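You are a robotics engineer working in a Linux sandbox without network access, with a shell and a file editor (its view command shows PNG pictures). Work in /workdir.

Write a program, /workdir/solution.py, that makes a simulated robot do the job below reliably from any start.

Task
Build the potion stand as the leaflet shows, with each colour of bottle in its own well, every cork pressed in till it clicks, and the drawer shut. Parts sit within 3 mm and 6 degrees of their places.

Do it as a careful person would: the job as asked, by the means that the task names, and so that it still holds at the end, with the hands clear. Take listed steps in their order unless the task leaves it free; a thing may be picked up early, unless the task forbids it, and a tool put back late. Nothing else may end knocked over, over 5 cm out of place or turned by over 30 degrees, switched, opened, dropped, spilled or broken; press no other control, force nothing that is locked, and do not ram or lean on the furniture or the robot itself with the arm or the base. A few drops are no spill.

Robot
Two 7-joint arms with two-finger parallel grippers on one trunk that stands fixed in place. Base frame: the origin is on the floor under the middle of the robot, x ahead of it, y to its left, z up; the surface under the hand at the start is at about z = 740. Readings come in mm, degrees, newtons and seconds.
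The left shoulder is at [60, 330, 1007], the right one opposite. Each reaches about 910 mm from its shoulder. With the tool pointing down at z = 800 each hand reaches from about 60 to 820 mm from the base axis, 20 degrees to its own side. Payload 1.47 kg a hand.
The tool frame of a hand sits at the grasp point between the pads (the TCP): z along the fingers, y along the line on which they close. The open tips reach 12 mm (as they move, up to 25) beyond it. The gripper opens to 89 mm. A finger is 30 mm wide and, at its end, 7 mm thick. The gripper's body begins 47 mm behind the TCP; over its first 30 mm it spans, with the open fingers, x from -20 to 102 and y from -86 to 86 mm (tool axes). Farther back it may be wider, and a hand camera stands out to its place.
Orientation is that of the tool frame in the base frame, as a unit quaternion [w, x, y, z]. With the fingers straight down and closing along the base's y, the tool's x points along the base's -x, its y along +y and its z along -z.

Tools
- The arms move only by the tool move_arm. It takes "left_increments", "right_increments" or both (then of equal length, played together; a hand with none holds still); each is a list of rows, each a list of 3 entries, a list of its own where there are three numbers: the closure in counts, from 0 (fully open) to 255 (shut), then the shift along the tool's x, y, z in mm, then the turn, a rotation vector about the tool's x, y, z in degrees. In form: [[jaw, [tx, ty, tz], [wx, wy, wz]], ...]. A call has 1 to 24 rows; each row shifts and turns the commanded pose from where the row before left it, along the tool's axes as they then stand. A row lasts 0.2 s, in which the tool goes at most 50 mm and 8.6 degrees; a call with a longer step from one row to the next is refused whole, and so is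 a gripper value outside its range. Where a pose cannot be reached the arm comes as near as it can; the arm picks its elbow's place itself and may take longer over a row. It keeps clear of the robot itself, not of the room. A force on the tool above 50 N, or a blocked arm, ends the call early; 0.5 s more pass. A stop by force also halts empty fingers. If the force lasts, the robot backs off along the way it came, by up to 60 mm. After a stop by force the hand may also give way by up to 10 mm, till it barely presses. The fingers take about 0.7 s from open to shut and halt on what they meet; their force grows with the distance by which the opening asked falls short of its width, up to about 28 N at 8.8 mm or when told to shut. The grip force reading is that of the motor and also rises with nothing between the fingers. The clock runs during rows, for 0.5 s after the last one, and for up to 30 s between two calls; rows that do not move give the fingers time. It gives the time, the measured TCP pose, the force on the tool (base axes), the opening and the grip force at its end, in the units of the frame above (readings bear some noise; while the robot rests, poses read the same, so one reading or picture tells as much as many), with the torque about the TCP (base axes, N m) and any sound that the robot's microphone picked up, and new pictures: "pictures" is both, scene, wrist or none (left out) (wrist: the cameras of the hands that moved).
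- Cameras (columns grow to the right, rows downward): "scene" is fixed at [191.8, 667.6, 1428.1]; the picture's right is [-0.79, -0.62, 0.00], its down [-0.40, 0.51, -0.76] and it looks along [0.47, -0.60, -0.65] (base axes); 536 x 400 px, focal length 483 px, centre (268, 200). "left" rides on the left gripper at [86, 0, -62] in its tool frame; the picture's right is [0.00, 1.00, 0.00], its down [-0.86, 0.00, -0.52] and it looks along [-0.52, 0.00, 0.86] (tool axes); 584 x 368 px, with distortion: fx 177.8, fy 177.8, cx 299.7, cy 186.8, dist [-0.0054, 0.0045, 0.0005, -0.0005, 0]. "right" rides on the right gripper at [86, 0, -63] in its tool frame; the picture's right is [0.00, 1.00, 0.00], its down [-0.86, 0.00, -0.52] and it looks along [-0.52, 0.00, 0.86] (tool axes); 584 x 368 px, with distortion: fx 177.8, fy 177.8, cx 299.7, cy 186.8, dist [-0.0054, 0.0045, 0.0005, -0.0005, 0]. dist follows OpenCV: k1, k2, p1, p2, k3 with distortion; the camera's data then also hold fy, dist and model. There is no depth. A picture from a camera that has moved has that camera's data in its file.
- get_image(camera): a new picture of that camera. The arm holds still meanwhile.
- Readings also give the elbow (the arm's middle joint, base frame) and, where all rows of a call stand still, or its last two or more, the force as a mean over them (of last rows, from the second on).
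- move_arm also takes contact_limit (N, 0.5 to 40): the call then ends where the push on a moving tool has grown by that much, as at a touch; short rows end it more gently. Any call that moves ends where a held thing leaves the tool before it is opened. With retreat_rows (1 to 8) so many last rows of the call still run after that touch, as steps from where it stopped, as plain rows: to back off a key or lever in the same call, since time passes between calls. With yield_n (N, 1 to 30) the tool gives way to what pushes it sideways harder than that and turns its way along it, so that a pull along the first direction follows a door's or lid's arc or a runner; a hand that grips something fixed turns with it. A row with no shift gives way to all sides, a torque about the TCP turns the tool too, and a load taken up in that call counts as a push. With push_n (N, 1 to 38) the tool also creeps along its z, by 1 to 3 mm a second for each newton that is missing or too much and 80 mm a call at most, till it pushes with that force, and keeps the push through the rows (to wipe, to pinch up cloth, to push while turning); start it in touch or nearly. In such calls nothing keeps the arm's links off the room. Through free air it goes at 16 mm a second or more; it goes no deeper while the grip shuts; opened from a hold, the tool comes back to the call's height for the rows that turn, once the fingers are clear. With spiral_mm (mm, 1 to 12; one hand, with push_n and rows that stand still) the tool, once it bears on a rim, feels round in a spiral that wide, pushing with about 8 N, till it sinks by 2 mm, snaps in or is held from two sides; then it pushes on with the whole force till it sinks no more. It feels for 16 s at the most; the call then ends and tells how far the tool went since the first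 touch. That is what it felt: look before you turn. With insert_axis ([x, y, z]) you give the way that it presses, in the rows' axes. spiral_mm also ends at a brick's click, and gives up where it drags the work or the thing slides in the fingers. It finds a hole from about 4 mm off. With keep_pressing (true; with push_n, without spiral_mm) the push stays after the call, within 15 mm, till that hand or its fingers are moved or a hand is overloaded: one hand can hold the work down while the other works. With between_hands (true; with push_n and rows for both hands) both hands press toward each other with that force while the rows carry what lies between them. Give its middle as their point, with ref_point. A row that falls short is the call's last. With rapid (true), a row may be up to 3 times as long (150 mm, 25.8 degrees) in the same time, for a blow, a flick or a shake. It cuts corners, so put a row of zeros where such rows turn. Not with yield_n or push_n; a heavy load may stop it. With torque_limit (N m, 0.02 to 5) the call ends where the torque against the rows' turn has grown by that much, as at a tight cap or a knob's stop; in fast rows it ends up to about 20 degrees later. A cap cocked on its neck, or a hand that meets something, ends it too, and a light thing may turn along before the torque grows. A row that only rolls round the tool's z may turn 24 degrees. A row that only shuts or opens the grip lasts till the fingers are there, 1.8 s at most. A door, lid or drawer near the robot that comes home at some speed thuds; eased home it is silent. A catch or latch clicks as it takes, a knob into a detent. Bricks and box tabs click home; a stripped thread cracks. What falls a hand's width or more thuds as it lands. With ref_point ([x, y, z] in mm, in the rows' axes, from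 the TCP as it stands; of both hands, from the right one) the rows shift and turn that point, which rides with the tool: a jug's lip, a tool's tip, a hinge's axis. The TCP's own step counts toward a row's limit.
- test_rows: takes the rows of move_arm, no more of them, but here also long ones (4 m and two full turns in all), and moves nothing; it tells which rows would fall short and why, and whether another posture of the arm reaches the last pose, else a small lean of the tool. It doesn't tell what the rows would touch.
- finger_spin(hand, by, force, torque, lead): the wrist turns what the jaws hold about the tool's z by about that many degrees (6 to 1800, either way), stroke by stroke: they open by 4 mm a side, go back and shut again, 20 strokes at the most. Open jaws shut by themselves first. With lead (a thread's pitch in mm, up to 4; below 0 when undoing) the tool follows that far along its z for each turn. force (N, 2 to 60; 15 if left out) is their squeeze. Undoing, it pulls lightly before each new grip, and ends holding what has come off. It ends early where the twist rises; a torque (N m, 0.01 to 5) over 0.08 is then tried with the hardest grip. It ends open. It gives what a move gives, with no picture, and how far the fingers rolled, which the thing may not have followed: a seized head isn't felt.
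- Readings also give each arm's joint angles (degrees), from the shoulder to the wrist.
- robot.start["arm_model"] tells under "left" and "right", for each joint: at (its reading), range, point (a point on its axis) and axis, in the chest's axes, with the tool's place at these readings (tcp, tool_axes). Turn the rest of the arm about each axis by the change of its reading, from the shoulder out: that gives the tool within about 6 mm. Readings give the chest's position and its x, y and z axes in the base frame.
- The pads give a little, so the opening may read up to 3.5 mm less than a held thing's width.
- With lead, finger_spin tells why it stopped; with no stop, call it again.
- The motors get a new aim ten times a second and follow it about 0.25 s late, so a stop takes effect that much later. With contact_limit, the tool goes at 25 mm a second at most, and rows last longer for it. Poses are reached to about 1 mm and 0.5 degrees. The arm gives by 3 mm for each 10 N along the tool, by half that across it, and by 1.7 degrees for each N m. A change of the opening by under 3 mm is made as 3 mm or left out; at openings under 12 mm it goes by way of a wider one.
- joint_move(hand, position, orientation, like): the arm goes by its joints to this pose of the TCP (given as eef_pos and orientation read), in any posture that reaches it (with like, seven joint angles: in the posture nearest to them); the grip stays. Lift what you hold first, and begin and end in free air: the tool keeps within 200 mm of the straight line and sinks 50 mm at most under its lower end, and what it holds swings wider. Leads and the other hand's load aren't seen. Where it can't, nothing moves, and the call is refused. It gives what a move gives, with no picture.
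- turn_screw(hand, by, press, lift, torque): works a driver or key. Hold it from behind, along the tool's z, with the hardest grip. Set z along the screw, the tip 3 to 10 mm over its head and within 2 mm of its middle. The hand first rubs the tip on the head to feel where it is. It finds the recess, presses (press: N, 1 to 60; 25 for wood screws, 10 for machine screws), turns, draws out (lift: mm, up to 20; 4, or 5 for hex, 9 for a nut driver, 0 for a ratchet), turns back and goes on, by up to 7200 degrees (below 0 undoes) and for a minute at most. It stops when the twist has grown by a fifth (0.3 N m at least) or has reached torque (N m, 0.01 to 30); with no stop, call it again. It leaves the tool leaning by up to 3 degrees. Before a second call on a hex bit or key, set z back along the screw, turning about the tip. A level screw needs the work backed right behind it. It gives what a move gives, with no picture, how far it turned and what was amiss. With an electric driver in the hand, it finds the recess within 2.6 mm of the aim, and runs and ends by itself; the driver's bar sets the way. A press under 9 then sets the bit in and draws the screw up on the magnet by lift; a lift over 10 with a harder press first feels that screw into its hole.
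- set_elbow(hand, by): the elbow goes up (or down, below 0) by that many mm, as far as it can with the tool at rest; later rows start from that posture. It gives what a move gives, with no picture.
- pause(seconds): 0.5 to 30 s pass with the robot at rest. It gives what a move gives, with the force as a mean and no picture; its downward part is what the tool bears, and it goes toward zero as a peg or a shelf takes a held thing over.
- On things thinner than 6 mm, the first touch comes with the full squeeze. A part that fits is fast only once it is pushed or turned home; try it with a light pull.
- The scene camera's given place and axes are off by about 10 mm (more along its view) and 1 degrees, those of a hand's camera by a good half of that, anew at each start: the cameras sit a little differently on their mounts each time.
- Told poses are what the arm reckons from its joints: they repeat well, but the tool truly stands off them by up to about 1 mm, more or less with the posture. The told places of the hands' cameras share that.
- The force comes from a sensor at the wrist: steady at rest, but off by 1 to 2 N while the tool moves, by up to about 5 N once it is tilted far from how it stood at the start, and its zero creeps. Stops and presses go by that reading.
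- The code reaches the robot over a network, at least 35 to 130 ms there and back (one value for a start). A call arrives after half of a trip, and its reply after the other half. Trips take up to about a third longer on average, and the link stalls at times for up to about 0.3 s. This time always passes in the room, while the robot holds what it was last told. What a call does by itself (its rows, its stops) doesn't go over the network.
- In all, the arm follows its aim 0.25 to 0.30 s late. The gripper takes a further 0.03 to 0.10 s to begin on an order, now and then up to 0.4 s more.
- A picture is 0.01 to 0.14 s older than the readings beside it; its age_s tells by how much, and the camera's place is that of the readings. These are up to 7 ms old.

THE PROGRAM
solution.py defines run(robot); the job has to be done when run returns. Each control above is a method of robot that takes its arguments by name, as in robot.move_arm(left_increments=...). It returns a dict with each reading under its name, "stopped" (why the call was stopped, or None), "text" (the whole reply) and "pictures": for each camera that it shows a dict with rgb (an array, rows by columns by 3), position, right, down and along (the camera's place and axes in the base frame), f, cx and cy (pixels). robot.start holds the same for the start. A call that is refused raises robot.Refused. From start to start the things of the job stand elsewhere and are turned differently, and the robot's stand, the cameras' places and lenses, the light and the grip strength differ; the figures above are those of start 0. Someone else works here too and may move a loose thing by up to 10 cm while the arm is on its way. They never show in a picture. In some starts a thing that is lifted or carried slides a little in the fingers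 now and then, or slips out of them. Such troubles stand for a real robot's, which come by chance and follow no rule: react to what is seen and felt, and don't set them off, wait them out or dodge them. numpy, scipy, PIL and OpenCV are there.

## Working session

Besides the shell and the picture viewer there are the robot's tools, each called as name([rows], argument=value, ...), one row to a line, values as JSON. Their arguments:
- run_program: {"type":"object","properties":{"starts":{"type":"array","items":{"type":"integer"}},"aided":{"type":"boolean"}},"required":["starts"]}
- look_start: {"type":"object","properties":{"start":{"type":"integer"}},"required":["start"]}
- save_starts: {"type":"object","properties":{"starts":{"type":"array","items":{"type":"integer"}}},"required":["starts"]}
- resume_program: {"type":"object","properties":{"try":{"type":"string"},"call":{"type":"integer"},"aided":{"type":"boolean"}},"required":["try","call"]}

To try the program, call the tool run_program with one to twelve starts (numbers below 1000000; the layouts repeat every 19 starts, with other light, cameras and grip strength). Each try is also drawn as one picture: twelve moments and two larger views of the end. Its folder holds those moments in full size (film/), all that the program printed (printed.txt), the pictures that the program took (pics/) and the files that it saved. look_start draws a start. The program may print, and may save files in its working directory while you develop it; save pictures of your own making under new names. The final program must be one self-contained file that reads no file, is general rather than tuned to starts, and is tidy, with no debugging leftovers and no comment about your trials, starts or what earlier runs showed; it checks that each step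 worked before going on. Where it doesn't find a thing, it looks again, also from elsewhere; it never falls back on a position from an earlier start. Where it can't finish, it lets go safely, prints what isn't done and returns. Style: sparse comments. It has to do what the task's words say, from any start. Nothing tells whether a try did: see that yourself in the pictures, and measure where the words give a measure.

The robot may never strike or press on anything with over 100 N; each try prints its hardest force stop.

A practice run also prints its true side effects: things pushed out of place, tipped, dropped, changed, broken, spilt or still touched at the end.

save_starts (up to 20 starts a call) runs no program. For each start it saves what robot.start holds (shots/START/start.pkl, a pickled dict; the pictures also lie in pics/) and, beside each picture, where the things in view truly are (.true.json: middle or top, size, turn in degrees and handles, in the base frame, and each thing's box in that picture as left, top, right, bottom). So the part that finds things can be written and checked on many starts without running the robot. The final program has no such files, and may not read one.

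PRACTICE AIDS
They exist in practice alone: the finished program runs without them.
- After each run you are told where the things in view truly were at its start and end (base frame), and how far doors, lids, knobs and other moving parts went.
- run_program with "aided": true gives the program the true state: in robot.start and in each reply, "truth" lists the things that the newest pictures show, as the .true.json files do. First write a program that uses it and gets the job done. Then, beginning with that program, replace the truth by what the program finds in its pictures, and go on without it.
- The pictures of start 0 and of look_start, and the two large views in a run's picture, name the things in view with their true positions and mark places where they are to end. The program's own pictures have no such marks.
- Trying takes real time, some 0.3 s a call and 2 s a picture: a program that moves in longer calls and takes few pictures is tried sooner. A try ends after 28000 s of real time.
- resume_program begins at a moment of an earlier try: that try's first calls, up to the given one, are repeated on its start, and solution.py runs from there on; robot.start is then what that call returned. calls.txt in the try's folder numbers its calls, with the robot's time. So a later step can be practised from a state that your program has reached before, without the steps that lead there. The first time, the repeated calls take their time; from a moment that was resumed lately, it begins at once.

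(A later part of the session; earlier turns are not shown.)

```bash
cd /workdir && sed -n 1081,1560p solution.py
```

```text
RESTS = {BOTTLE: [np.eye(4), ON_END], CORK: [ON_END, OVER, np.eye(4)], DRAWER: [np.eye(4), OVER, ON_END],
         SIDE: [FLAT, inv(FLAT)], SIGN: [ON_END, inv(ON_END)],
         LOWER_SHELF: [np.eye(4), OVER, ON_END, inv(ON_END)], UPPER_SHELF: [np.eye(4), OVER, ON_END, inv(ON_END)]}


def sweep(views, shape, seeds, half, step, others=joined(), most=200):
    """Slides each seed pose over a level grid; the best pose of each with its score, best first."""
    line = np.arange(-half, half + 0.1, step)
    grid = np.array([(x, y, 0) for x in line for y in line])
    found = []
    for seed in seeds:
        score, total = 0.0, 4.0
        for view in views:
            P, _, normal, _, weight = view.outline(shape, seed, others, most)
            if len(P):
                score, total = score + view.match(P + grid[:, None], normal, weight), total + weight.sum()
        if total > 4:
            found.append((np.max(score) / total, moved(seed, grid[np.argmax(score)])))
    return sorted(found, key=lambda f: -f[0])


def finger_fit(hand, picture):
    view = View(picture, hand.mount, joined(), (0.05, 0.03))
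    return Fit(finger_edges(hand.opening), hand.pose, FIXED, views=[view])


def align_camera(hand, fingers):
    """Finds where the camera really sits from the outlines of its own fingers; says how well these agree."""
    views, grid = [f.views[0] for f in fingers], np.array(list(product(np.arange(-21, 22, 3.0), repeat=3)))
    hand.mount.x, score, tries = np.zeros(6), 0.0, []
    for f, view in zip(fingers, views):
        P, _, normal, _, weight = view.outline(f.shape, f.pose)
        score = score + view.match(P - (grid @ view.told[:3, :3].T)[:, None], normal, weight)
    for start in grid[np.argsort(-score)[:6]]:
        hand.mount.x = np.r_[start, 0, 0, 0]
        Problem(views, fingers, mounts=True).solve((4, 3, 2, 1.5))
        tries.append((np.mean([f.support for f in fingers]), hand.mount.x))
    support, hand.mount.x = max(tries, key=lambda t: t[0])
    return support


def find_board(views):
    seeds = [shift(x, y, TABLE_HEIGHT + MAT_THICKNESS) @ spin("z", a)
             for x, y, a in product(range(330, 800, 80), range(-240, 250, 80), range(-12, 13, 3))]
    fits = []
    for _, seed in sweep(views, BOARD, seeds, 40, 8, most=300)[:6]:
        fit = Fit(BOARD, seed, [8, 8, 4, 0.2, 0.2, 2])
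        fit.scatter(views)
        for view in views:
            view.wobble = Unknown([1, 1, 1, 0.6, 0.6, 0.6])
        Problem(views, [fit]).solve((5, 4, 3, 2, 1.5))
        fits.append(fit)
    return max(fits, key=lambda f: f.support, default=None)


def likeness(rgb, white, tint):
    """From 0 to 1, how well colours agree with a tint: (red, blue) against green, as logarithms over the mat's."""
    light = np.log((np.maximum(rgb, 0) + 6) / (white + 6))
    chroma, size = light[..., ::2] - light[..., 1:2], np.linalg.norm(tint)
    along = chroma @ unit(tint)
    aside = chroma @ (unit(tint)[::-1] * (1, -1))
    return np.clip(2.5 * along / size - 0.75, 0, 1) * np.exp(-(aside / (0.06 + 0.15 * np.abs(along))) ** 2)


def resting(thing):
    """The ways in which a thing can lie on a level top: frames with their origin under its middle."""
    poses = []
    for R in RESTS[thing.shape]:
        P = corners(placed(thing.shape.boxes, R))
        middle = (P.min(0) + P.max(0)) / 2
        poses.append(shift(-middle[0], -middle[1], -P[:, 2].min()) @ R)
    return poses


class Search:
    """Finds loose things in a set of views: first by colour, seen from above, then by their edges."""

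    STEP = 2.5

    def __init__(self, world, views, centre, half):
        self.world, self.views, self.fits = world, views, {}
        n = int(half / self.STEP)
        self.grid = patch(span(centre[0], n * self.STEP), span(centre[1], n * self.STEP), self.STEP - 1e-6)
        self.grid = self.grid.reshape(2 * n + 1, -1, 3)

    @cached_property
    def maps(self):
        """Each view laid onto a plane just over the mat, with the weight that its cells have."""
        P = self.grid.reshape(-1, 3) + (self.world.board.pose[2, 3] + 4.5) * UP
        out = []
        for view in self.views:
            weight = np.clip((460 - np.linalg.norm(P - view.pose[:3, 3], axis=1)) / 250, 0, 1) ** 2
            near = np.nonzero(weight)[0]
            weight[near] *= view.shows(P[near], grown(self.world.solids(), 1.5))
            uv = np.float32(view.project(P)).reshape(*self.grid.shape[:2], 2)
            top = cv2.remap(view.image, uv, None, cv2.INTER_LINEAR, borderMode=cv2.BORDER_REPLICATE)
            out.append((top, np.float32(weight).reshape(top.shape[:2]), view.white))
        return out

    def spots(self, thing):
        """The likeliest places of a thing on the bench, by its colour."""
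        size = np.sort(np.ptp(corners(thing.shape.boxes), axis=0))[1] / self.STEP
        heat = total = 0.0
        for top, weight, white in self.maps:
            like = likeness(top, white, thing.tint)
            if thing.shape is CORK:
                plain = cv2.medianBlur(np.uint8(np.clip(top, 0, 255)), 15)
                odd = np.linalg.norm(np.log((top + 6) / (plain + 6.0)), axis=2)
                like = like * np.clip(odd / 0.4 - 0.15, 0, 1)
            heat = heat + np.sqrt(cv2.GaussianBlur(np.float32(like * (weight > 0)), (0, 0), size / 3)) * weight
            total = total + weight
        heat = np.float32(heat / (total + 0.1))
        if thing.shape is CORK:
            heat -= 0.7 * np.maximum(*[cv2.morphologyEx(heat, cv2.MORPH_OPEN, np.ones(k)) for k in ((1, 19), (19, 1))])
        peaks = np.argwhere((heat == cv2.dilate(heat, np.ones((int(size) | 1,) * 2))) & (heat > 0.2))
        spots = [(heat[i, j], self.grid[i, j] + self.world.height(self.grid[i, j]) * UP) for i, j in peaks]
        others = self.world.solids([thing, *self.world.nudgeable(thing)])
        free = [s for s in spots if point_gaps(s[1][None] + 4.5 * UP, others).min() > 1]
        return sorted(free, key=lambda s: -s[0])[:12]

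    def nearest(self, p, others):
        views = [v for v in self.views if v.shows(p[None] + 10 * UP, others, 8)[0]]
        return sorted(views, key=lambda v: np.linalg.norm(v.pose[:3, 3] - p))

    def fit(self, thing, p):
        """The best fit of a bottle or cork that rests near a point."""
        others = grown(self.world.solids([thing]), 1)
        views, size = self.nearest(p, others)[:4], np.ptp(corners(thing.shape.boxes), axis=0).max()
        seeds = [frame(p) @ spin("z", a) @ rest for rest in resting(thing)
                 for a in range(0, 360, 360 if abs(rest[2, 2]) > 0.9 else 20)]
        fits = [Fit(thing.shape, seed, [3, 3, 2, 4, 4, 10], views=views)
                for _, seed in sweep(views, thing.shape, seeds, 2 + size / 3, 1.5 + size / 80, others)[:5]]
        for fit in fits:
            Problem(views, [fit], others, steady=True).solve()
        return max(fits, key=lambda f: f.support, default=None)

    def on_bench(self, thing, least=0.48):
        """The best fit of a bottle or cork that rests on the bench; places that have misled before count for less."""
        best, most, others = None, 0.1, self.world.solids([thing, *self.world.nudgeable(thing)])
        for heat, p in self.spots(thing):
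            if heat > most:
                key = thing.shape, *p
                if key not in self.fits:
                    self.fits[key] = self.fit(thing, p)
                fit = self.fits[key]
                if fit and fit.support > least and fit.seen > 30 and box_gap(fit.boxes(), others) > -3.1:
                    merit = heat * fit.support * 0.75 ** self.world.doubts(fit.pose)
                    if merit > most:
                        best, most = fit, merit
        return best

    def faintly(self, thing):
        """Like on_bench, for a poor picture or little contrast; a close view has the last word."""
        return self.on_bench(thing, 0.36) if thing.shape in ROUND else None

    def anywhere(self, thing):
        places = [] if thing.pose is None else [thing.pose[:3, 3] * (1, 1, 0) + self.world.board.pose[2, 3] * UP]
        for _, p in self.spots(thing):
            if len(places) < 4 and all(np.linalg.norm(p - other) > 90 for other in places):
                places.append(p)
        for p in places:
            views = self.nearest(p, joined())[:5]
            fit = Hunt(self.world, views, thing).run(p, 120) if len(views) > 1 else None
            if fit:
                return fit
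        return None

    def find(self, thing, way=None):
        """Gives a thing its pose if it is there; says whether it was."""
        fit = (way or (Search.on_bench if thing.shape in ROUND else Search.anywhere))(self, thing)
        if fit:
            twins = [fit.pose, fit.pose @ spin("z", 180)][:1 + (thing.shape in (*SHELVES, SIGN))]
            thing.pose, thing.lost = min(twins, key=lambda T: thing.pose is None or gap(T, thing.pose)[1]), False
            for cork in self.world.nudgeable(thing):
                cork.lost = box_gap(cork.boxes(), thing.boxes()) < -2.5
        return fit is not None


class Hunt:
    """Finds a thing that may lie anyhow, or on other things: random poses climb on its colour and its edges."""

    def __init__(self, world, views, thing):
        self.world, self.views, self.thing, self.rng = world, views, thing, np.random.default_rng(len(views))
        self.others = world.solids([thing])
        boxes = thing.shape.boxes
        inside = boxes[self.rng.choice(len(boxes), 400, p=boxes[:, 4].prod(1) / boxes[:, 4].prod(1).sum())]
        inside = inside[:, 3] + np.einsum("ni,nij->nj", self.rng.uniform(-1, 1, (400, 3)) * inside[:, 4], inside[:, :3])
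        self.middle = inside.mean(0)
        self.body, self.hull = inside[:24] - self.middle, corners(boxes) - self.middle
        pick = self.rng.permutation(len(thing.shape.samples))[:400 if thing.shape in ROUND else 130]
        self.samples = thing.shape.samples[pick] - np.outer((1, 0, 0, 0), self.middle)
        self.creases = thing.shape.styles[pick, 0] == 0
        self.clues = [self.clue(view) for view in views]

    def clue(self, view):
        """In cells of 4 pixels: how deep the view goes, and how much more like the thing it is than expected."""
        v, u = np.mgrid[1.5:view.size[1]:4, 1.5:view.size[0]:4]
        eye, rays = view.pose[:3, 3], view.rays(np.c_[u.ravel(), v.ravel()])
        depth, mat = (first_hit(eye, rays, boxes).reshape(u.shape) for boxes in
                      (joined(view.blockers, self.others), box(*MAT_SPAN, (-1, 0), self.world.board.pose)))
        like = cv2.resize(np.float32(likeness(view.image, view.white, self.thing.tint)), u.shape[::-1],
                          interpolation=cv2.INTER_AREA)
        return view, depth, like - (mat >= depth) * np.quantile(like[mat >= depth], 0.7)

    def tinted(self, P):
        total = 0.0
        for view, depth, like in self.clues:
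            C = carry(inv(view.pose), P)
            cell, shown = self.cells(view, view.pixels(C), C, depth)
            total = total + np.where(shown, like[cell[0] // 4, cell[1] // 4], 0.15)
        return total / len(self.clues)

    @staticmethod
    def cells(view, uv, C, depth):
        u, v = np.moveaxis(np.clip(uv + 0.5, 0, view.size - 1).astype(int), -1, 0)
        inside = (u > 0) & (v > 0) & (u < view.size[0] - 1) & (v < view.size[1] - 1)
        return (v, u), inside & (C[..., 2] > 20) & (C[..., 2] < depth[v // 4, u // 4] + 3)

    def score(self, R, p, count):
        """For the middle at p; count is how many edge samples are used."""
        if len(p) > 1500:
            return np.concatenate([self.score(R[i:i + 1500], p[i:i + 1500], count) for i in range(0, len(p), 1500)])
        S, match, seen = self.samples[:count], 0.0, 0.15 * count * len(self.views)
        for view, depth, _ in self.clues if count else ():
            T = inv(view.pose)
            axes, origin = (T[:3, :3] @ R).transpose(0, 2, 1), carry(T, p)[:, None]
            C = S[:, 0] @ axes + origin
            uv = view.pixels(C)
            along = view.pixels(C + S[:, 1] @ axes) - uv
            eye = -(axes * origin).sum(2)
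            first, second = (eye @ S[:, k].T > (S[:, k] * S[:, 0]).sum(1) for k in (2, 3))
            cell, shown = self.cells(view, uv, C, depth)
            shown &= (first ^ second) | (first & self.creases[:count])
            direction = (np.rint(np.arctan2(along[..., 1], along[..., 0]) * 8 / np.pi).astype(int) + 4) % 8
            match = match + (view.nearness[direction, cell[0], cell[1]] * shown).sum(1, dtype=float)
            seen = seen + shown.sum(1)
        low = (R[:, 2] @ self.hull.T).min(1) + p[:, 2] - self.world.board.pose[2, 3]
        colour = self.tinted(self.body @ R.transpose(0, 2, 1) + p[:, None]).mean(1)
        return match / (seen + 1e-9) + 0.4 * colour + np.minimum(low + 8, 0) / 50 - np.maximum(low - 20, 0) / 800

    def guesses(self, centre, half, n):
        """Turned as it was last or as it can rest, give or take a tilt, or anyhow; placed where its colour shows."""
        rng, ground = self.rng, self.world.board.pose[2, 3]
        P = np.vstack([patch(span(centre[0], half), span(centre[1], half), 5, ground + z) for z in range(0, 110, 6)])
        weight = np.maximum(self.tinted(P), 0.05) ** 4 * np.exp((ground - P[:, 2]) / 40)
        p = P[rng.choice(len(P), n, p=weight / weight.sum())] + rng.normal(size=(n, 3)) * 4
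        rests = rng.choice(RESTS[self.thing.shape] + [np.eye(4)], n)[:, :3, :3]
        R = Rotation.from_rotvec(rng.uniform(0, 2 * np.pi, (n, 1)) * UP).as_matrix() @ rests
        if self.thing.pose is not None:
            R[::5] = self.thing.pose[:3, :3]
        return Rotation.from_rotvec(rng.normal(size=(n, 3)) * rng.choice((0.08, 0.2, 0.7), (n, 1))).as_matrix() @ R, p

    def climb(self, R, p, reach, count):
        """Each pose takes the best of some random steps, turning about some point of the thing."""
        k, size = 24, np.linalg.norm(self.hull, axis=1).max()
        steps = self.rng.normal(size=(len(p), k, 2, 3)) * reach * (self.rng.random((len(p), k, 2, 3)) < 0.5)
        steps[:, 0] = 0
        turns = Rotation.from_rotvec(steps[:, :, 0].reshape(-1, 3) * 1.5 / size).as_matrix()
        S = R[:, None] @ turns.reshape(-1, k, 3, 3)
        pivots = self.samples[self.rng.integers(0, len(self.samples), (len(p), k)), 0, :, None]
        q = p[:, None] + ((R[:, None] - S) @ pivots + R[:, None] @ steps[:, :, 1, :, None])[..., 0]
        score = self.score(S.reshape(-1, 3, 3), q.reshape(-1, 3), count).reshape(-1, k)
        best = np.arange(len(p)), score.argmax(1)
        return S[best], q[best], score[best]

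    def merit(self, fit):
        """How much speaks for a fit; only the colour of the drawer's knob tells its front from its back."""
        boxes, evidence = placed(fit.shape.boxes, fit.pose), (fit.support - 0.45) * fit.seen
        if fit.shape is DRAWER:
            knob = boxes[-1:, 3]
            for view in self.views:
                if view.shows(knob, joined(self.others, boxes[:-4]))[0]:
                    u, v = np.rint(view.project(knob[0])).astype(int)
                    evidence += 60 * (likeness(view.image[v - 1:v + 2, u - 1:u + 2], view.white, BRASS).mean() - 0.25)
        firm = self.world.obstacles([self.thing, self.world.board, *self.world.nudgeable(self.thing)])
        return evidence if box_gap(boxes, firm) > -3.5 else -np.inf

    def fitted(self, pose):
        fit = Fit(self.thing.shape, pose, [3, 3, 3, 4, 4, 4], frame(carry(pose, self.middle)))
        Problem(self.views, [fit], grown(self.others, 1), steady=True).solve()
        return fit

    def run(self, centre, half):
        R, p = self.guesses(centre, half, 60000)
        for count, keep, crowd in (0, 20000, 1000), (len(self.samples) // 3, 600, 25):
            order = np.argsort(-self.score(R, p, count))
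            cells = p[order] // 30 @ (1e4, 1e2, 1)
            best = order[np.sort(np.concatenate([np.nonzero(cells == c)[0][:crowd] for c in np.unique(cells)]))[:keep]]
            R, p = R[best], p[best]
        for keep, reach, share in (240, 6, 3), (100, 4.5, 2), (50, 4, 1), (24, 3, 1), (8, 1.5, 1):
            for _ in range(1200 // len(p) + 1 if len(p) > 100 else 8):
                R, p, score = self.climb(R, p, reach, len(self.samples) // share)
            order = np.argsort(-score)
            R, p = R[order], p[order]
            close = (np.linalg.norm(p - p[:, None], axis=2) < 5) & (np.einsum("aij,bij->ab", R, R) > 2.97)
            best = np.nonzero(~np.tril(close, -1).any(1))[0][:keep]
            R, p = R[best], p[best]
        best = max([self.fitted(frame(b, a) @ frame(-self.middle)) for a, b in zip(R, p)], key=self.merit)
        centre = frame((0, 0, self.middle[2] + (self.hull[:, 2].min() + self.hull[:, 2].max()) / 2))
        flips = [best.pose @ centre @ spin(axis, 180) @ inv(centre) for axis in "xyz"]
        best = max([best, *map(self.fitted, flips + [best.pose])], key=self.merit)
        return best if best.support > 0.57 and self.merit(best) > 0.4 * np.ptp(self.hull, axis=0).max() else None


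# ---------------------------------------------------------------- choosing grips

class Grip:
    """A way to hold a part: the fingertips' frame in the part's, the width there, and how little it is liked."""

    def __init__(self, tips, width, cost, seats):
        self.pose, self.width, self.cost, self.seats = tips @ shift(z=-tip_reach(width)), width, cost, seats

    def swept(self, hand, spare):
        """The room that a hand takes in coming and going, in the part's frame."""
        return joined(*[placed(hand.boxes(self.width + spare, self.width), self.pose @ shift(z=-d)) for d in (0, 45)])


def grips(point, heading, pitch, width, cost=0.0, seats=True, swivel=0):
    """A grip, with the camera to either side. Those that can't seat a part serve to set it down elsewhere."""
    tips = shift(*point) @ aim(heading, pitch)
    return [Grip(tips @ spin("z", swivel + a), width, cost, seats) for a in (0, 180)]


def cork_grips(pitch, cost):
    """The finger's corner stays just off the top that the cork lies on, and its end crosses the head's underside."""
    x = min(0.0, 5.6 - 15 * np.cos(np.radians(pitch))) if pitch > 25 else 0.0
    return grips((x, 0, 1.0 + x * np.tan(np.radians(pitch))), 0, pitch, 14.6, cost)


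def askew(shape, heading, pitch, aside, depth):
    """Grips on a lying cork or bottle from any side; it is held aside of the pads' middle, at some depth."""
    T = shift(z=4) @ spin("x", heading)
    across = carry(inv(T), corners(shape.boxes))[:, 1]
    tips = T @ shift(y=(across.min() + across.max()) / 2) @ aim(0, 90 - pitch) @ shift(aside, 0, depth)
    return [Grip(tips @ spin("z", a), np.ptp(across), 3 + pitch / 30, False) for a in (0, 180)]


def side_on(point, depth, heading, width, swivel, cost=0.0):
    """Grips from two opposite faces, the tips going to some depth past a point; for parts that have fallen over."""
    return [g for a in (heading, heading + 180)
            for g in grips(carry(frame(point) @ spin("z", a), (depth, 0, 0)), a, 90, width, cost, False, swivel)]


SHELF_GRIPS = ([g for z, pitch in product((-4.5, 1.5), (0, -15, 15, -30, 30))
                for g in grips((0, 0, z), 90, pitch, 38.2, abs(pitch) / 30 + 0.4 * (z > 0))]
               + [g for y, pitch in ((0, 0), (22, 0), (22, 15)) for g in grips((0, y, 3), 90, pitch, 38.2, 2)]
               + [g for y in (-45, 45) for g in side_on((0, y, 5.3), 5, 0, 9.4, 90)]
               + [g for y, (z, pitch) in product((25, 45, 62), ((1, 0), (9.5, 180)))
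                  for g in grips((0, y, z), 90, pitch, 38.2, abs(y - 45) / 40, seats=False)])
GRIPS = {
    SIDE: [g for x, z, pitch, cost in ((6, 54.5, 25, 0), (10, 52, 40, 0.5), (12, 52, 55, 1), (-20, 19, 50, 3))
           for g in grips((x, 0, z), 0, pitch, 5.7, cost)] + grips((42.5, 0, 128), 0, 0, 5.7, 1, seats=False)
    + side_on((22, 0, 54), 3.3, 90, 55.5, 0) + side_on((-30, 0, 19.15), 3.3, 90, 53.3, 90, 0.5)
    + side_on((42.5, 0, 108), 3.3, 90, 14.6, 0) + side_on((42.5, 0, 135), 3.3, 90, 14.6, 0, 1),
    LOWER_SHELF: SHELF_GRIPS,
    UPPER_SHELF: SHELF_GRIPS,
    SIGN: [g for y, pitch in product((0, -20, 20), range(-60, 61, 12))
           for g in grips((0, y, 16), 90, pitch, 3, abs(pitch) / 50 + abs(y) / 40)]
    + [g for y, pitch in ((-40, 24), (40, -24)) for g in grips((0, y, 14), 90, pitch, 3, 1.5)]
    + [g for k, (y, width) in product((-1, 1), ((8, 40.2), (22, 40), (36, 38.1), (69, 26)))
       for g in side_on((0, k * y, width / 2), 2.1, 0, width, 90)],
    DRAWER: [g for y, z, pitch in product((-25, 25), (7.5, 14), (0, -15, 15)) if z > 10 or not pitch
             for g in grips((-21, y, z), 90, pitch, 3.8, abs(pitch) / 30 + z / 4)]
    + [g for y in (-36, 36) for g in side_on((0, y, 15.85), 0, 0, 31.7, 90)
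       + grips((0, y, 16), 90, 180, 45.8, seats=False) + grips((0, y, 14), 90, 0, 45.8, 0.5, seats=False)
       + grips((21, y, 14), 90, 0, 3.8, 1, seats=False)],
    BOTTLE: [g for pitch, cost in ((0, 0.2), (20, 0), (45, 0.3), (60, 0.8))
             for g in grips((0, 0, 18 + pitch / 25), 0, pitch, 23.2, cost)]
    + grips((9, 0, 24), 0, 90, 23.2, 2) + grips((4.5, 0, 16), 0, 90, 23.2, 3, seats=False),
    CORK: [g for pitch, cost in ((0, 0), (20, 0), (35, 0.4), (45, 0), (60, 0.3)) for g in cork_grips(pitch, cost)]
    + grips((5.6, 0, 16.5), 0, 90, 14.6, 2.0)
    + [g for z in (10, 4.5) for g in grips((-8, 0, z), 0, 180, 14.6, 1.0, seats=False)]
    + grips((5.6, 0, 6), 0, 90, 14.6, seats=False)
    + [g for y in (-9, 9) for g in grips((5.6, y, 2.15), 0, 90, 20.7, 1.0, seats=False, swivel=90)],
}
GRIPS = {shape: [g for g in found if box_gap(placed(WRIST, g.pose), shape.boxes) > 3] for shape, found in GRIPS.items()}
ASKEW = {CORK: [g for heading, hold in product(range(0, 360, 20), ((0, 8, 5.6), (25, 10.9, 4.1), (45, 11.2, 3.9)))
                for g in askew(CORK, heading, *hold)],
         BOTTLE: [g for heading, hold in product((90, 270), ((0, 0, 9), (0, 8, 9), (25, 6, 6.5), (45, 8, 6.5)))
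                  for g in askew(BOTTLE, heading, *hold)]}
TOUCHES = [Grip(aim(heading, pitch) @ shift(x=-edge) @ spin("z", a), 0, pitch / 15, False)
           for heading, pitch in product(range(0, 360, 20), (0, 25, 45, 60))
           for a, edge in (((0, 15), (180, 15), (90, 7), (270, 7)) if pitch else [(0, 0)])]
PUSHES = {
    DRAWER: [g for a in (20, 35, 50) for g in
             grips(carry(shift(-36.7, 0, 16.2) @ aim(0, a), (15, 0, 0)), 0, a, 0, abs(a - 35) / 30)],
    CORK: [g for a in (0, 12, 24, 36) for g in
           grips(carry(shift(z=12.5) @ aim(0, a), (-14.5 * (a > 0), 0, 0)), 0, a, 0, a / 20)],
}


def alike(shape, pose):
    """The poses in which a part is the same as in this one, as far as a grip can use them."""
    if shape in ROUND and abs(pose[2, 2]) < 0.7:
        axis = unit(pose[:3, 2] * (1, 1, abs(pose[2, 2]) > 0.1))
        y = unit(np.cross(UP, axis))
        return [frame(pose[:3, 3], np.c_[np.cross(y, axis), y, axis])]
    step = 20 if shape in ROUND else 180 if shape in SHELVES else 360
    return [pose @ spin("z", a) for a in range(0, 360, step)]


class Stance:
    """A hand on a part at some place: the loaded hand comes or goes along way, the open one along its fingers."""

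    def __init__(self, hand, grip, at, way, obstacles, spares, rises=(0,)):
        self.hand, self.grip, self.at, self.way, self.obstacles = hand, grip, at, way, obstacles
        self.cost = np.inf
        reach = np.linalg.norm(carry(at @ grip.pose, (0, 0, -279)) - hand.chain.points[0])
        for rise, spare in product(rises, spares) if 200 < reach < 735 else ():
            self.pose, self.opening = moved(at @ grip.pose, rise * UP), grip.width + spare
            self.room = box_gap(placed(hand.boxes(self.opening, grip.width), self.pose), obstacles, 8)
            if self.room > 0.9:
                self.off, self.rise = self.pose @ shift(z=-45), rise
                self.cost = grip.cost / 2 + abs(reach - 480) / 250 + 0.5 / self.room + 4 / spare + rise / 3
                self.cost += (12 - box_gap(placed(WRIST, self.pose), obstacles, 12)) / 6
                self.cost += 1.5 * hand.failed_near(self.pose)
                break

    @cached_property
    def q(self):
        """Joint angles on the part, off it with open fingers, and along the way with the load; or None."""
        hand, margin = self.hand, min(self.room, 2) - 0.5
        for q in hand.chain.postures(self.pose)[:3]:
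            ends = [World.straight(hand, q, self.pose, end, hand.boxes(opening), self.obstacles, margin)
                    for end, opening in ((self.off, self.opening), (moved(self.pose, self.way), self.grip.width))]
            if hand.chain.strain(q) < 3.5 and not any(end is None for end in ends):
                return q, *ends
        return None

    @property
    def strain(self):
        return self.hand.chain.strain(self.q).max()


def stances(hand, grip, shape, pose, *rest):
    """A grip's stances on a part, the best first; a shelf is rather not turned end for end."""
    found = [Stance(hand, grip, at, *rest) for at in alike(shape, pose)]
    if shape in SHELVES:
        found[1].cost += 3
    return sorted([s for s in found if s.cost < np.inf], key=lambda s: s.cost)


def pick_ups(hand, grip, shape, pose, obstacles):
    return stances(hand, grip, shape, pose, 26 * UP, obstacles, (16, 9, 5), (0, 1, 2.2))


def best_stance(options, enough=2):
    """The easiest of the first few stances that the arm can really take, with its cost."""
    able = islice((s for s in sorted(options, key=lambda s: s.cost) if s.cost < np.inf and s.q is not None), enough)
    return min([(s.cost + s.strain / 2, s) for s in able], key=lambda c: c[0], default=(np.inf, None))


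class Transfer:
    """The best hand and grip to take a part from one pose to another; pick is None if there is none."""

    def __init__(self, holds, shape, start, goal, way, before, after):
        options = []
        for hand, grip in holds:
            picks = pick_ups(hand, grip, shape, start, before)
            puts = stances(hand, grip, shape, goal, way, after, (9, 4)) if picks else []
            if puts:
                options.append((picks[0].cost + puts[0].cost, picks, puts))
        self.pick, self.put, self.cost = None, None, np.inf
        for least, picks, puts in sorted(options, key=lambda o: o[0]):
            if least < self.cost - 0.6:
                cost, pick = best_stance(picks[:8])
                more, put = best_stance(puts[:8] if pick else [])
                if cost + more < self.cost:
                    self.cost, self.pick, self.put = cost + more, pick, put


def meeting(giver, hold, taker, grip, ground, obstacles):
    """The easiest stances of two hands on the same part in free air between the arms, or None."""
    turns, middle = Rotation.random(400, 0).as_matrix(), (hold.pose + grip.pose)[:3, 3] / 2
    places = [giver.chain.points[0] * (1, 0, 0) + (x, 0, ground + z) for x in (290, 380) for z in (200, 290)]
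    poses = np.array([frame(p - R @ middle, R) for p in places for R in turns])
    awkward = poses[:, 2, 3] / 3
    for hand, g in (giver, hold), (taker, grip):
        wrist, shoulder = (poses @ g.pose @ shift(z=-279))[:, :3, 3], hand.chain.points[0]
        awkward = awkward + np.abs(np.linalg.norm(wrist - shoulder, axis=1) - 430)
```

```bash
cd /workdir && sed -n 1561,1920p solution.py
```

```text
        awkward += 2 * np.maximum(0, 120 - wrist[:, 1] * np.sign(shoulder[1]))
        awkward += 2 * np.maximum(0, ground + 260 - wrist[:, 2])

    def pairs():
        for at in poses[np.argsort(awkward)[:80]]:
            give = Stance(giver, hold, at, np.zeros(3), obstacles, [9])
            take = Stance(taker, grip, at, np.zeros(3), obstacles, [12])
            if (give.cost + take.cost < np.inf and give.q is not None and take.q is not None
                    and World.clearance(taker, np.array(take.q), taker.boxes(take.opening), giver.solid(give.q[0])) > 4
                    and World.clearance(giver, give.q[0], placed(giver.load.shape.boxes, giver.grip), obstacles) > 20):
                yield give, take

    return min(islice(pairs(), 4), key=lambda pair: sum(s.cost + s.strain for s in pair), default=None)


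# ---------------------------------------------------------------- the job

WELLS = {"yellow": (14, 20, 78), "pink": (14, -20, 78), "green": (-28, 0, 38), "red": (-28, 36, 38),
         "blue": (-28, -36, 38)}
TINTS = {"yellow": (0.2, -1.05), "pink": (0.62, 0.3), "red": (1.0, -0.06), "green": (-0.58, -0.78),
         "blue": (-0.27, 0.62)}
WOOD = (0.17, -0.16)
BENCH = np.r_[patch((-260, 110), (-380, 420), 30),
              patch((130, 200), (220, 420), 30), patch((130, 200), (-380, -220), 30)]
HOLDERS = [(0, 0, BASE_THICKNESS), (30, 135, 7.5), (30, -135, 7.5), (-145, -260, 9), (-70, -260, 9), (80, -255, 0)]
WIDE = (4, 3, 2, 1.5, 1.2)

JOINTS = {SIDE: [(-30, 0, -7.5), (32, 0, -7.5)], LOWER_SHELF: [(0, 62, 0), (0, -62, 0)],
          UPPER_SHELF: [(0, 62, 0), (0, -62, 0)], SIGN: [(0, 62, 0), (0, -62, 0)],
          DRAWER: [(23, 58, 16), (23, -58, 16)], BOTTLE: [(0, 0, 0)], CORK: [(0, 0, -8)]}
PLAY = {BASE: (0.5, 0.5, 0.3, 0.05, 0.05, 0.3), SIDE: (0.5, 0.5, 0.3, 0.5, 0.2, 0.4),
        LOWER_SHELF: (0.6, 0.6, 0.3, 0.2, 0.4, 0.4), UPPER_SHELF: (0.6, 0.8, 0.3, 0.2, 0.4, 0.4),
        SIGN: (0.6, 1.5, 0.4, 0.3, 2, 0.4), DRAWER: (1, 0.7, 0.3, 0.2, 0.2, 0.5),
        BOTTLE: (0.8, 0.9, 0.4, 1.5, 1.5, 0.01), CORK: (1.2, 1.2, 0.7, 1.5, 1.5, 0.01)}


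class Builder(World):
    def __init__(self, robot):
        super().__init__(robot)
        self.base = Thing("base", BASE)
        self.sides = [Thing(name, SIDE, (0.27, 0.4), shift(0, y, 0), [self.base], 7.5)
                      for name, y in (("left side", 62), ("right side", -62))]
        self.shelves = [Thing("three-well shelf", LOWER_SHELF, WOOD, shift(-28, 0, 33.5), self.sides, 12),
                        Thing("two-well shelf", UPPER_SHELF, WOOD, shift(14, 0, 73.5), self.sides, 12)]
        self.sign = Thing("sign", SIGN, (0.085, -0.1), shift(42.5, 0, 138), self.sides, 22)
        self.drawer = Thing("drawer", DRAWER, (-0.35, -0.35), shift(-26.7, 0, 0), self.sides, 46)
        self.bottles = [Thing(f"{colour} bottle", BOTTLE, TINTS[colour], shift(*p), [self.shelves[p[0] > 0]], 6)
                        for colour, p in WELLS.items()]
        self.corks = [Thing(f"cork of the {b.name}", CORK, (0.27, -0.31), b.seat @ shift(z=45.5), [b], 8.2)
                      for b in self.bottles]
        self.parts = [*self.sides, *self.shelves, self.sign, self.drawer, *self.bottles, *self.corks]
        self.things += [self.base, *self.parts]
        self.base.placed = self.base.done = True
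        self.stance, self.fingers = None, []

    def calibrate(self):
        """Aligns each camera on its own fingers and finds the mat; says if all that was seen well."""
        self.fingers, views, aligned = [], [], True
        for hand in self.hands:
            fingers = []
            for opening in 18, 50, 89:
                hand.open(opening)
                fingers.append(finger_fit(hand, hand.snapshot()))
            aligned &= align_camera(hand, fingers) > 0.5
            self.fingers += fingers
            views.append(self.view(hand, hand.picture))
        board = find_board(views)
        if aligned and board and board.support > 0.62:
            self.board.pose, self.board.lost = board.pose, False
        return not self.board.lost

    def get_bearings(self):
        for turned in 20, -40, 40, -20:
            if self.calibrate():
                return
            for hand in self.hands:
                hand.line(moved(hand.aimed, (-30, 0, 25)) @ spin("z", turned))
        raise Trouble("the mat with the kit isn't to be found")

    def take_stock(self):
        """Checks which parts are in their holders on the mat, and finds the others."""
        for thing, holder in zip(self.things[1:], HOLDERS):
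            thing.pose, thing.lost = self.board.pose @ shift(*holder), False
        views = list(self.survey(carry(self.board.pose, BENCH)))
        known = [t for t in self.things if not t.lost]
        fits = [Fit(t.shape, t.pose, [2, 2, 1, 0.3, 0.3, 0.5], views=views) for t in known]
        Problem(views + [f.views[0] for f in self.fingers], fits + self.fingers, mounts=True).solve(WIDE)
        for t, f in zip(known, fits):
            t.pose, t.lost = f.pose, bool(t in self.parts and f.support < 0.5)
        if fits[known.index(self.base)].support < 0.5:
            self.base.pose = self.fit_stand(views, [self.base], self.solids([self.base])).pose
        for group in [t for t in self.parts if t.lost and t not in self.corks], self.corks:
            search = Search(self, views, carry(self.board.pose, (-30, 20, 0)), 430)
            for thing in group:
                search.find(thing)

    def target(self, thing):
        """Where a part belongs, going by the parts that take it."""
        R, p = self.base.pose[:3, :3], thing.seat[:3, 3]
        if len(thing.hosts) == 1:
            host = thing.hosts[0]
            return frame(carry(host.pose @ inv(host.seat), p), R)
        mouth = np.array([-25, 0, 16] if thing is self.drawer else [0, 0, thing.depth])
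        left, right = (carry(side.pose, p + mouth) for side in thing.hosts)
        y = unit(np.cross(R[:, 2], np.cross(left - right, R[:, 2])))
        R = np.c_[np.cross(y, R[:, 2]), y, R[:, 2]]
        return frame((left + right) / 2 - R @ mouth, R)

    def goal(self, thing):
        """The pose in which a hand lets a part go, and the way by which it comes there."""
        T = self.target(thing)
        if thing is self.drawer:
            return T @ shift(-26.5, 0, 0.9), -32 * T[:3, 0]
        return T @ shift(z=3.5 * (thing.shape is CORK)), (thing.depth + 12) * UP

    def stand(self):
        return [t for t in self.things if t.placed]

    def holder(self, thing):
        return next((h for h in self.hands if h.load is thing), None)

    def lose(self, thing):
        if not self.holder(thing):
            self.doubted.append(thing.pose)
            thing.lost = True

    def loose(self):
        return [t for t in self.parts if not t.placed and not t.lost]

    # -------------------------------------------------------------- looking

    def seek(self, thing):
        """Looks for a lost part: round its last place first, then all over the bench."""
        bench, searches = carry(self.board.pose, BENCH), []
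        areas = [] if thing.pose is None else [(thing.pose[:3, 3], 110)]
        for centre, half in areas + [(bench.mean(0), 470)]:
            points = patch(span(centre[0], half), span(centre[1], half), 10 + half / 16, self.board.pose[2, 3])
            stages, views = (2, 4, 6) if thing.shape in ROUND else (4,), []
            for view in self.survey(points[points[:, 0] > bench[:, 0].min() - 30], 3.5 if half < 200 else 2.5):
                views.append(view)
                if len(views) in stages and half < 200 and Search(self, views, centre, half + 30).find(thing):
                    return
            searches += [Search(self, views, centre, half + 30)] * bool(views)
            if views and searches[-1].find(thing):
                return
        last_resorts = [(s, Search.anywhere) for s in searches[:1]] + [(s, Search.faintly) for s in searches[::-1]]
        if not any(search.find(thing, way) for search, way in last_resorts):
            thing.pose, thing.tries = None, thing.tries + 9
            raise Trouble(f"the {thing.name} isn't to be found")

    def confirm(self, thing, view):
        """Checks in a close view that a loose part is still there, and brings its pose up to date.

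        Less is asked of the view where a part was doubted before and then found in the same place."""
        others, doubts = grown(self.solids([thing]), 1), self.doubts(thing.pose)
        for slack in (1, 4):
            fit = Fit(thing.shape, thing.pose, np.array([1.5 * slack, 1.5 * slack, 0.4, 0.5, 0.5, 3 * slack]))
            if slack > 1:
                fit.scatter([view], others)
            view.wobble = Unknown([0.3, 0.3, 0.3, 0.05, 0.05, 0.05])
            Problem([view], [fit], others).solve()
            if fit.support > 0.5 - 0.07 * min(doubts, 3) and fit.seen > 10:
                thing.pose = fit.pose
                return
        self.lose(thing)
        raise Trouble(f"the {thing.name} isn't where it was")

    def fit_stand(self, views, parts, others):
        """The stand as one rigid body that is level on the mat."""
        shape = compound([(t.shape, t.seat) for t in parts])
        height, tries = self.board.pose[2, 3] + BASE_THICKNESS, []
        level = shift(*self.base.pose[:2, 3], height) @ spin("z", yaw_of(self.base.pose))

        def starts():
            yield from ((level, slack) for slack in (1, 3, 9))
            if max(t[0] for t in tries) < 0.5:
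                seeds = sweep(views, shape, [level @ spin("z", a) for a in range(-40, 41, 4)], 110, 4, others, 120)
                yield from ((seed, 4) for _, seed in seeds[:3])

        for start, slack in starts():
            fit = Fit(shape, start, [slack, slack, 0.7, 0.1, 0.1, slack / 2])
            for view in views:
                view.wobble = Unknown(np.repeat((0.8, 0.2), 3))
            if slack > 1:
                fit.scatter(views, others)
            Problem(views, [fit], others).solve(WIDE)
            tries.append((fit.support - 0.005 * slack - 0.1 * (start is not level), fit, [v.wobble for v in views]))
            if fit.support > 0.65:
                break
        _, fit, wobbles = max(tries, key=lambda t: t[0])
        for view, wobble in zip(views, wobbles):
            view.wobble = wobble
        return fit

    def fit_part(self, views, thing, others):
        """A part near where it is thought to be; in the fingers it may have slid down and turned."""
        hand = self.holder(thing)
        if hand:
            anchor = hand.pose @ shift(z=tip_reach(hand.width) - 8)
            down = -unit(UP - hand.pose[2, 1] * hand.pose[:3, 1])
            fits = [Fit(thing.shape, thing.pose, [1.5, 0.6, 1.5, 1, 3, 1], anchor)]
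            fits += [Fit(thing.shape, moved(thing.pose, slid * down), [2.5, 0.6, 2.5, 1, 6, 1], anchor)
                     for slid in range(0, 26, 5)]
        else:
            free = np.array([1, 0.1, 0, 0, 0, 0.1] if thing is self.drawer else [1.0] * 6)
            fits = [Fit(thing.shape, self.target(thing), 0.1 + slack * free) for slack in (1, 3, 8)]
        for k, fit in enumerate(fits):
            if k:
                fit.scatter(views, others, 4, 200)
            Problem(views, [fit], others, steady=True).solve()
            if fits[0].support > 0.7:
                break
        for fit in fits:
            short = (self.target(thing) - fit.pose)[:3, 3]
            sunk = np.linalg.norm(short) < 40 and short @ unit(self.goal(thing)[1]) > 3.5
            if sunk or (hand and not hand.pinches(placed(thing.shape.boxes, fit.pose))):
                fit.support = 0.0
        return max(fits, key=lambda f: f.support * f.seen / (f.seen + 8) + 0.04 * (f is fits[0])
                   - 0.003 * gap(f.pose, thing.pose)[0])

    def measure(self, thing):
        """Fits the stand part by part, and with it one that is held or was just let go; says if that was seen."""
        views = [self.look(h) for h in self.hands]
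        hand, parts = self.holder(thing), [t for t in self.stand() if t is not thing]
        others = grown(self.solids(parts + [thing]), 0.6)
        whole = self.fit_stand(views, parts, joined(others, grown(thing.boxes(), 2)))
        if whole.support < 0.4:
            raise Trouble("the stand isn't where it was")
        for part in parts:
            part.pose = whole.pose @ part.seat
        fit = self.fit_part(views, thing, joined(others, whole.boxes()))
        fits = [Fit(t.shape, t.pose, PLAY[t.shape], t.pose) for t in parts]
        Problem(views, fits + [fit], others).solve((2, 1.5, 1.2, 1.2))
        for part, f in zip(parts, fits):
            part.pose = f.pose
        if fit.support < 0.42:
            return False
        thing.pose = fit.pose
        if hand:
            hand.grip = inv(hand.pose) @ thing.pose
        return True

    def watch(self, hand, thing, final=None, afresh=True):
        """Brings a hand's camera to where it best shows a part against its seat.

        If the other hand holds the part, final is that hand's pose at the seat."""
        mate, at = self.other(hand), thing.pose
        pose, obstacles = mate.pose, joined(self.obstacles(), mate.solid())
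        hand.open(30)
        if final is not None:
            swept = [placed(mate.boxes(mate.opening + 16, mate.opening), T) for T in (final, final @ shift(z=-45))]
            obstacles = joined(obstacles, *swept)
            pose = moved(final, (self.engagement(thing) + 3) * unit(self.goal(thing)[1]))
            at = pose @ mate.grip
        fits = [Fit(t.shape, T, [3, 3, 3, 2, 2, 2]) for t, T in [(thing, at)] + [(h, h.pose) for h in thing.hosts]]
        joints = list(zip(carry(at, JOINTS[thing.shape]), fits[1:] * 2))
        weights = np.ones(3) - 0.8 * unit(self.goal(thing)[1]) ** 2 * (final is not None)
        others, own = self.solids([thing, *thing.hosts]), self.lens(mate, pose)
        own.blockers, blockers = mate.own_blockers(pose), placed(mate.boxes(), pose)

        def cost(T):
            lens = self.lens(hand, T)
            lens.blockers = joined(lens.blockers, blockers)
            return 4 * max(0.4, Problem([own, lens], fits, others).doubt(joints, weights))

        best = np.inf, None, None
        if not afresh and self.clearance(hand, hand.q, hand.boxes(), obstacles) > 14:
            best = cost(hand.pose), None, None
        options = self.viewpoints(hand, np.mean([p for p, _ in joints], 0), obstacles, 20)
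        options = [(cost(T) + 0.3 + 0.6 * (1 + T[2, 2]), T) for T in options
                   if best[0] > 2.1 and not hand.failed_near(T)
                   and not (afresh and gap(T @ hand.camera, hand.pose @ hand.camera)[0] < 70)]
        for least, T in sorted(options, key=lambda o: o[0]):
            q = self.reachable(hand, T, 20, obstacles) if least < best[0] - 0.1 else None
            if q is not None and least + hand.chain.strain(q)[0] / 3 < best[0] and self.route(hand, T, q):
                best = least + hand.chain.strain(q)[0] / 3, T, q
        if best[1] is not None:
            hand.failures.append(best[1])
            self.travel(hand, *best[1:], may_park=False)
            hand.failures.pop()

    # -------------------------------------------------------------- planning

    def engagement(self, thing):
        """How far the hand carries a part into its seat."""
        return np.linalg.norm(self.goal(thing)[1]) - 12 - 3.5 * (thing.shape is CORK)

    def around_seat(self, thing, ignore=()):
        return self.obstacles([thing, *ignore, *thing.hosts[:thing.shape is CORK]])

    def plan(self, thing, start=None, ignore=()):
        start = thing.pose if start is None else start
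        holds = product(self.hands, [grip for grip in GRIPS[thing.shape] if grip.seats])
        return Transfer(holds, thing.shape, start, *self.goal(thing), self.obstacles([thing, *ignore]),
                        self.around_seat(thing, ignore))

    def free_places(self, thing):
        """Yields the poses in which a part can be set down on the mat, place by place; the handiest first."""
        porch = box((-150, 75), span(0, 95), (0, 50), self.base.pose)
        solids = joined(self.solids([thing]), porch)
        radius = np.ptp(corners(thing.shape.boxes), axis=0).max() / 2
        P = carry(self.board.pose, patch((-170, 60), span(0, 320), 20))
        room = point_gaps(P + 3 * UP, solids).min(1) - radius
        ways = [np.linalg.norm(P - p, axis=1) for p in (carry(self.base.pose, (-120, 0, 0)), thing.pose[:3, 3])]
        rests = resting(thing)[:1 + (thing.shape is BOTTLE)]
        if thing.shape is CORK and thing.pose[2, 2] < -0.7:
            rests = [shift(z=13.5) @ spin("y", 125)]
        for rest in rests:
            turns, taken = [spin("z", a) @ rest for a in range(0, 360, 45)], []
            for p in P[np.argsort(ways[0] + ways[1] / 2 - 6 * np.minimum(room, 35))]:
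                if len(taken) < 6 and all(np.linalg.norm(p - other) > 70 for other in taken):
                    poses = [moved(T, p + 0.5 * UP) for T in turns]
                    poses = [T for T in poses if box_gap(placed(thing.shape.boxes, T), solids) > 5]
                    if poses:
                        taken.append(p)
                        yield poses[:1] if thing.shape is BOTTLE and rest[2, 2] > 0.9 else poses

    def detour(self, thing):
        """A transfer to a place from which the part can be seated; None if there is none."""
        obstacles = self.obstacles([thing])
        holds = list(dict.fromkeys((s.hand, s.grip) for s in islice(self.picks(thing, obstacles), 40)))
        for poses in self.free_places(thing) if holds else ():
            options = []
            for pose in poses:
                there = Transfer(holds, thing.shape, thing.pose, pose, 30 * UP, obstacles, obstacles)
                if there.pick:
                    options.append((there.cost + min(20, self.plan(thing, pose).cost), there))
            if options:
                return min(options, key=lambda o: o[0])[1]
        return None

    def takers(self, giver, hold, thing):
        """The grips by which the other hand can take a part out of this hold, each with its cost of seating it."""
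        taker, seat, options = self.other(giver), (*self.goal(thing), self.around_seat(thing)), []
        for grip, twin in product(GRIPS[thing.shape], alike(thing.shape, np.eye(4))):
            turned = Grip(twin @ grip.pose @ shift(z=tip_reach(grip.width)), grip.width, grip.cost, grip.seats)
            if box_gap(turned.swept(taker, 12), hold.swept(giver, 9)) > 5:
                puts = stances(taker, grip, thing.shape, *seat, (9, 4)) if grip.seats else []
                options.append((min(best_stance(puts, 1)[0], 12 + grip.cost + 3 * grip.seats), turned))
        return sorted(options, key=lambda o: o[0])

    def picks(self, thing, obstacles):
        """Yields the stances in which a hand can take a loose part, the best first."""
        more = ASKEW[thing.shape] if thing.shape in ROUND and abs(thing.pose[2, 2]) < 0.7 else []
        options = [s for hand, grip in product(self.hands, GRIPS[thing.shape] + more)
                   for s in pick_ups(hand, grip, thing.shape, thing.pose, obstacles)[:3]]
        return (s for s in sorted(options, key=lambda s: s.cost) if s.q is not None)

    def relay(self, thing):
        """The best way to pick a part up for handing it over, or None. The tips may touch what it lies on."""
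        costs = [(2 * s.cost + s.strain / 2 + cost, s)
                 for s in islice(self.picks(thing, placed(self.obstacles([thing]), shift(z=-1.6))), 12)
                 for cost, _ in self.takers(s.hand, s.grip, thing)[:1]]
        return min(costs, key=lambda c: c[0], default=(0, None))[1]

    def shut_in(self):
        """Bottles and corks near the stand that no hand could take once it is built."""
        built = joined(*[placed(t.shape.boxes, self.base.pose @ t.seat) for t in self.parts if t.shape is not CORK])
        return [t for t in self.loose() if t.shape in ROUND and gap(t.pose, self.base.pose)[0] < 170
                and not any(self.picks(t, joined(self.obstacles(self.loose()), grown(built, 5))))]
```

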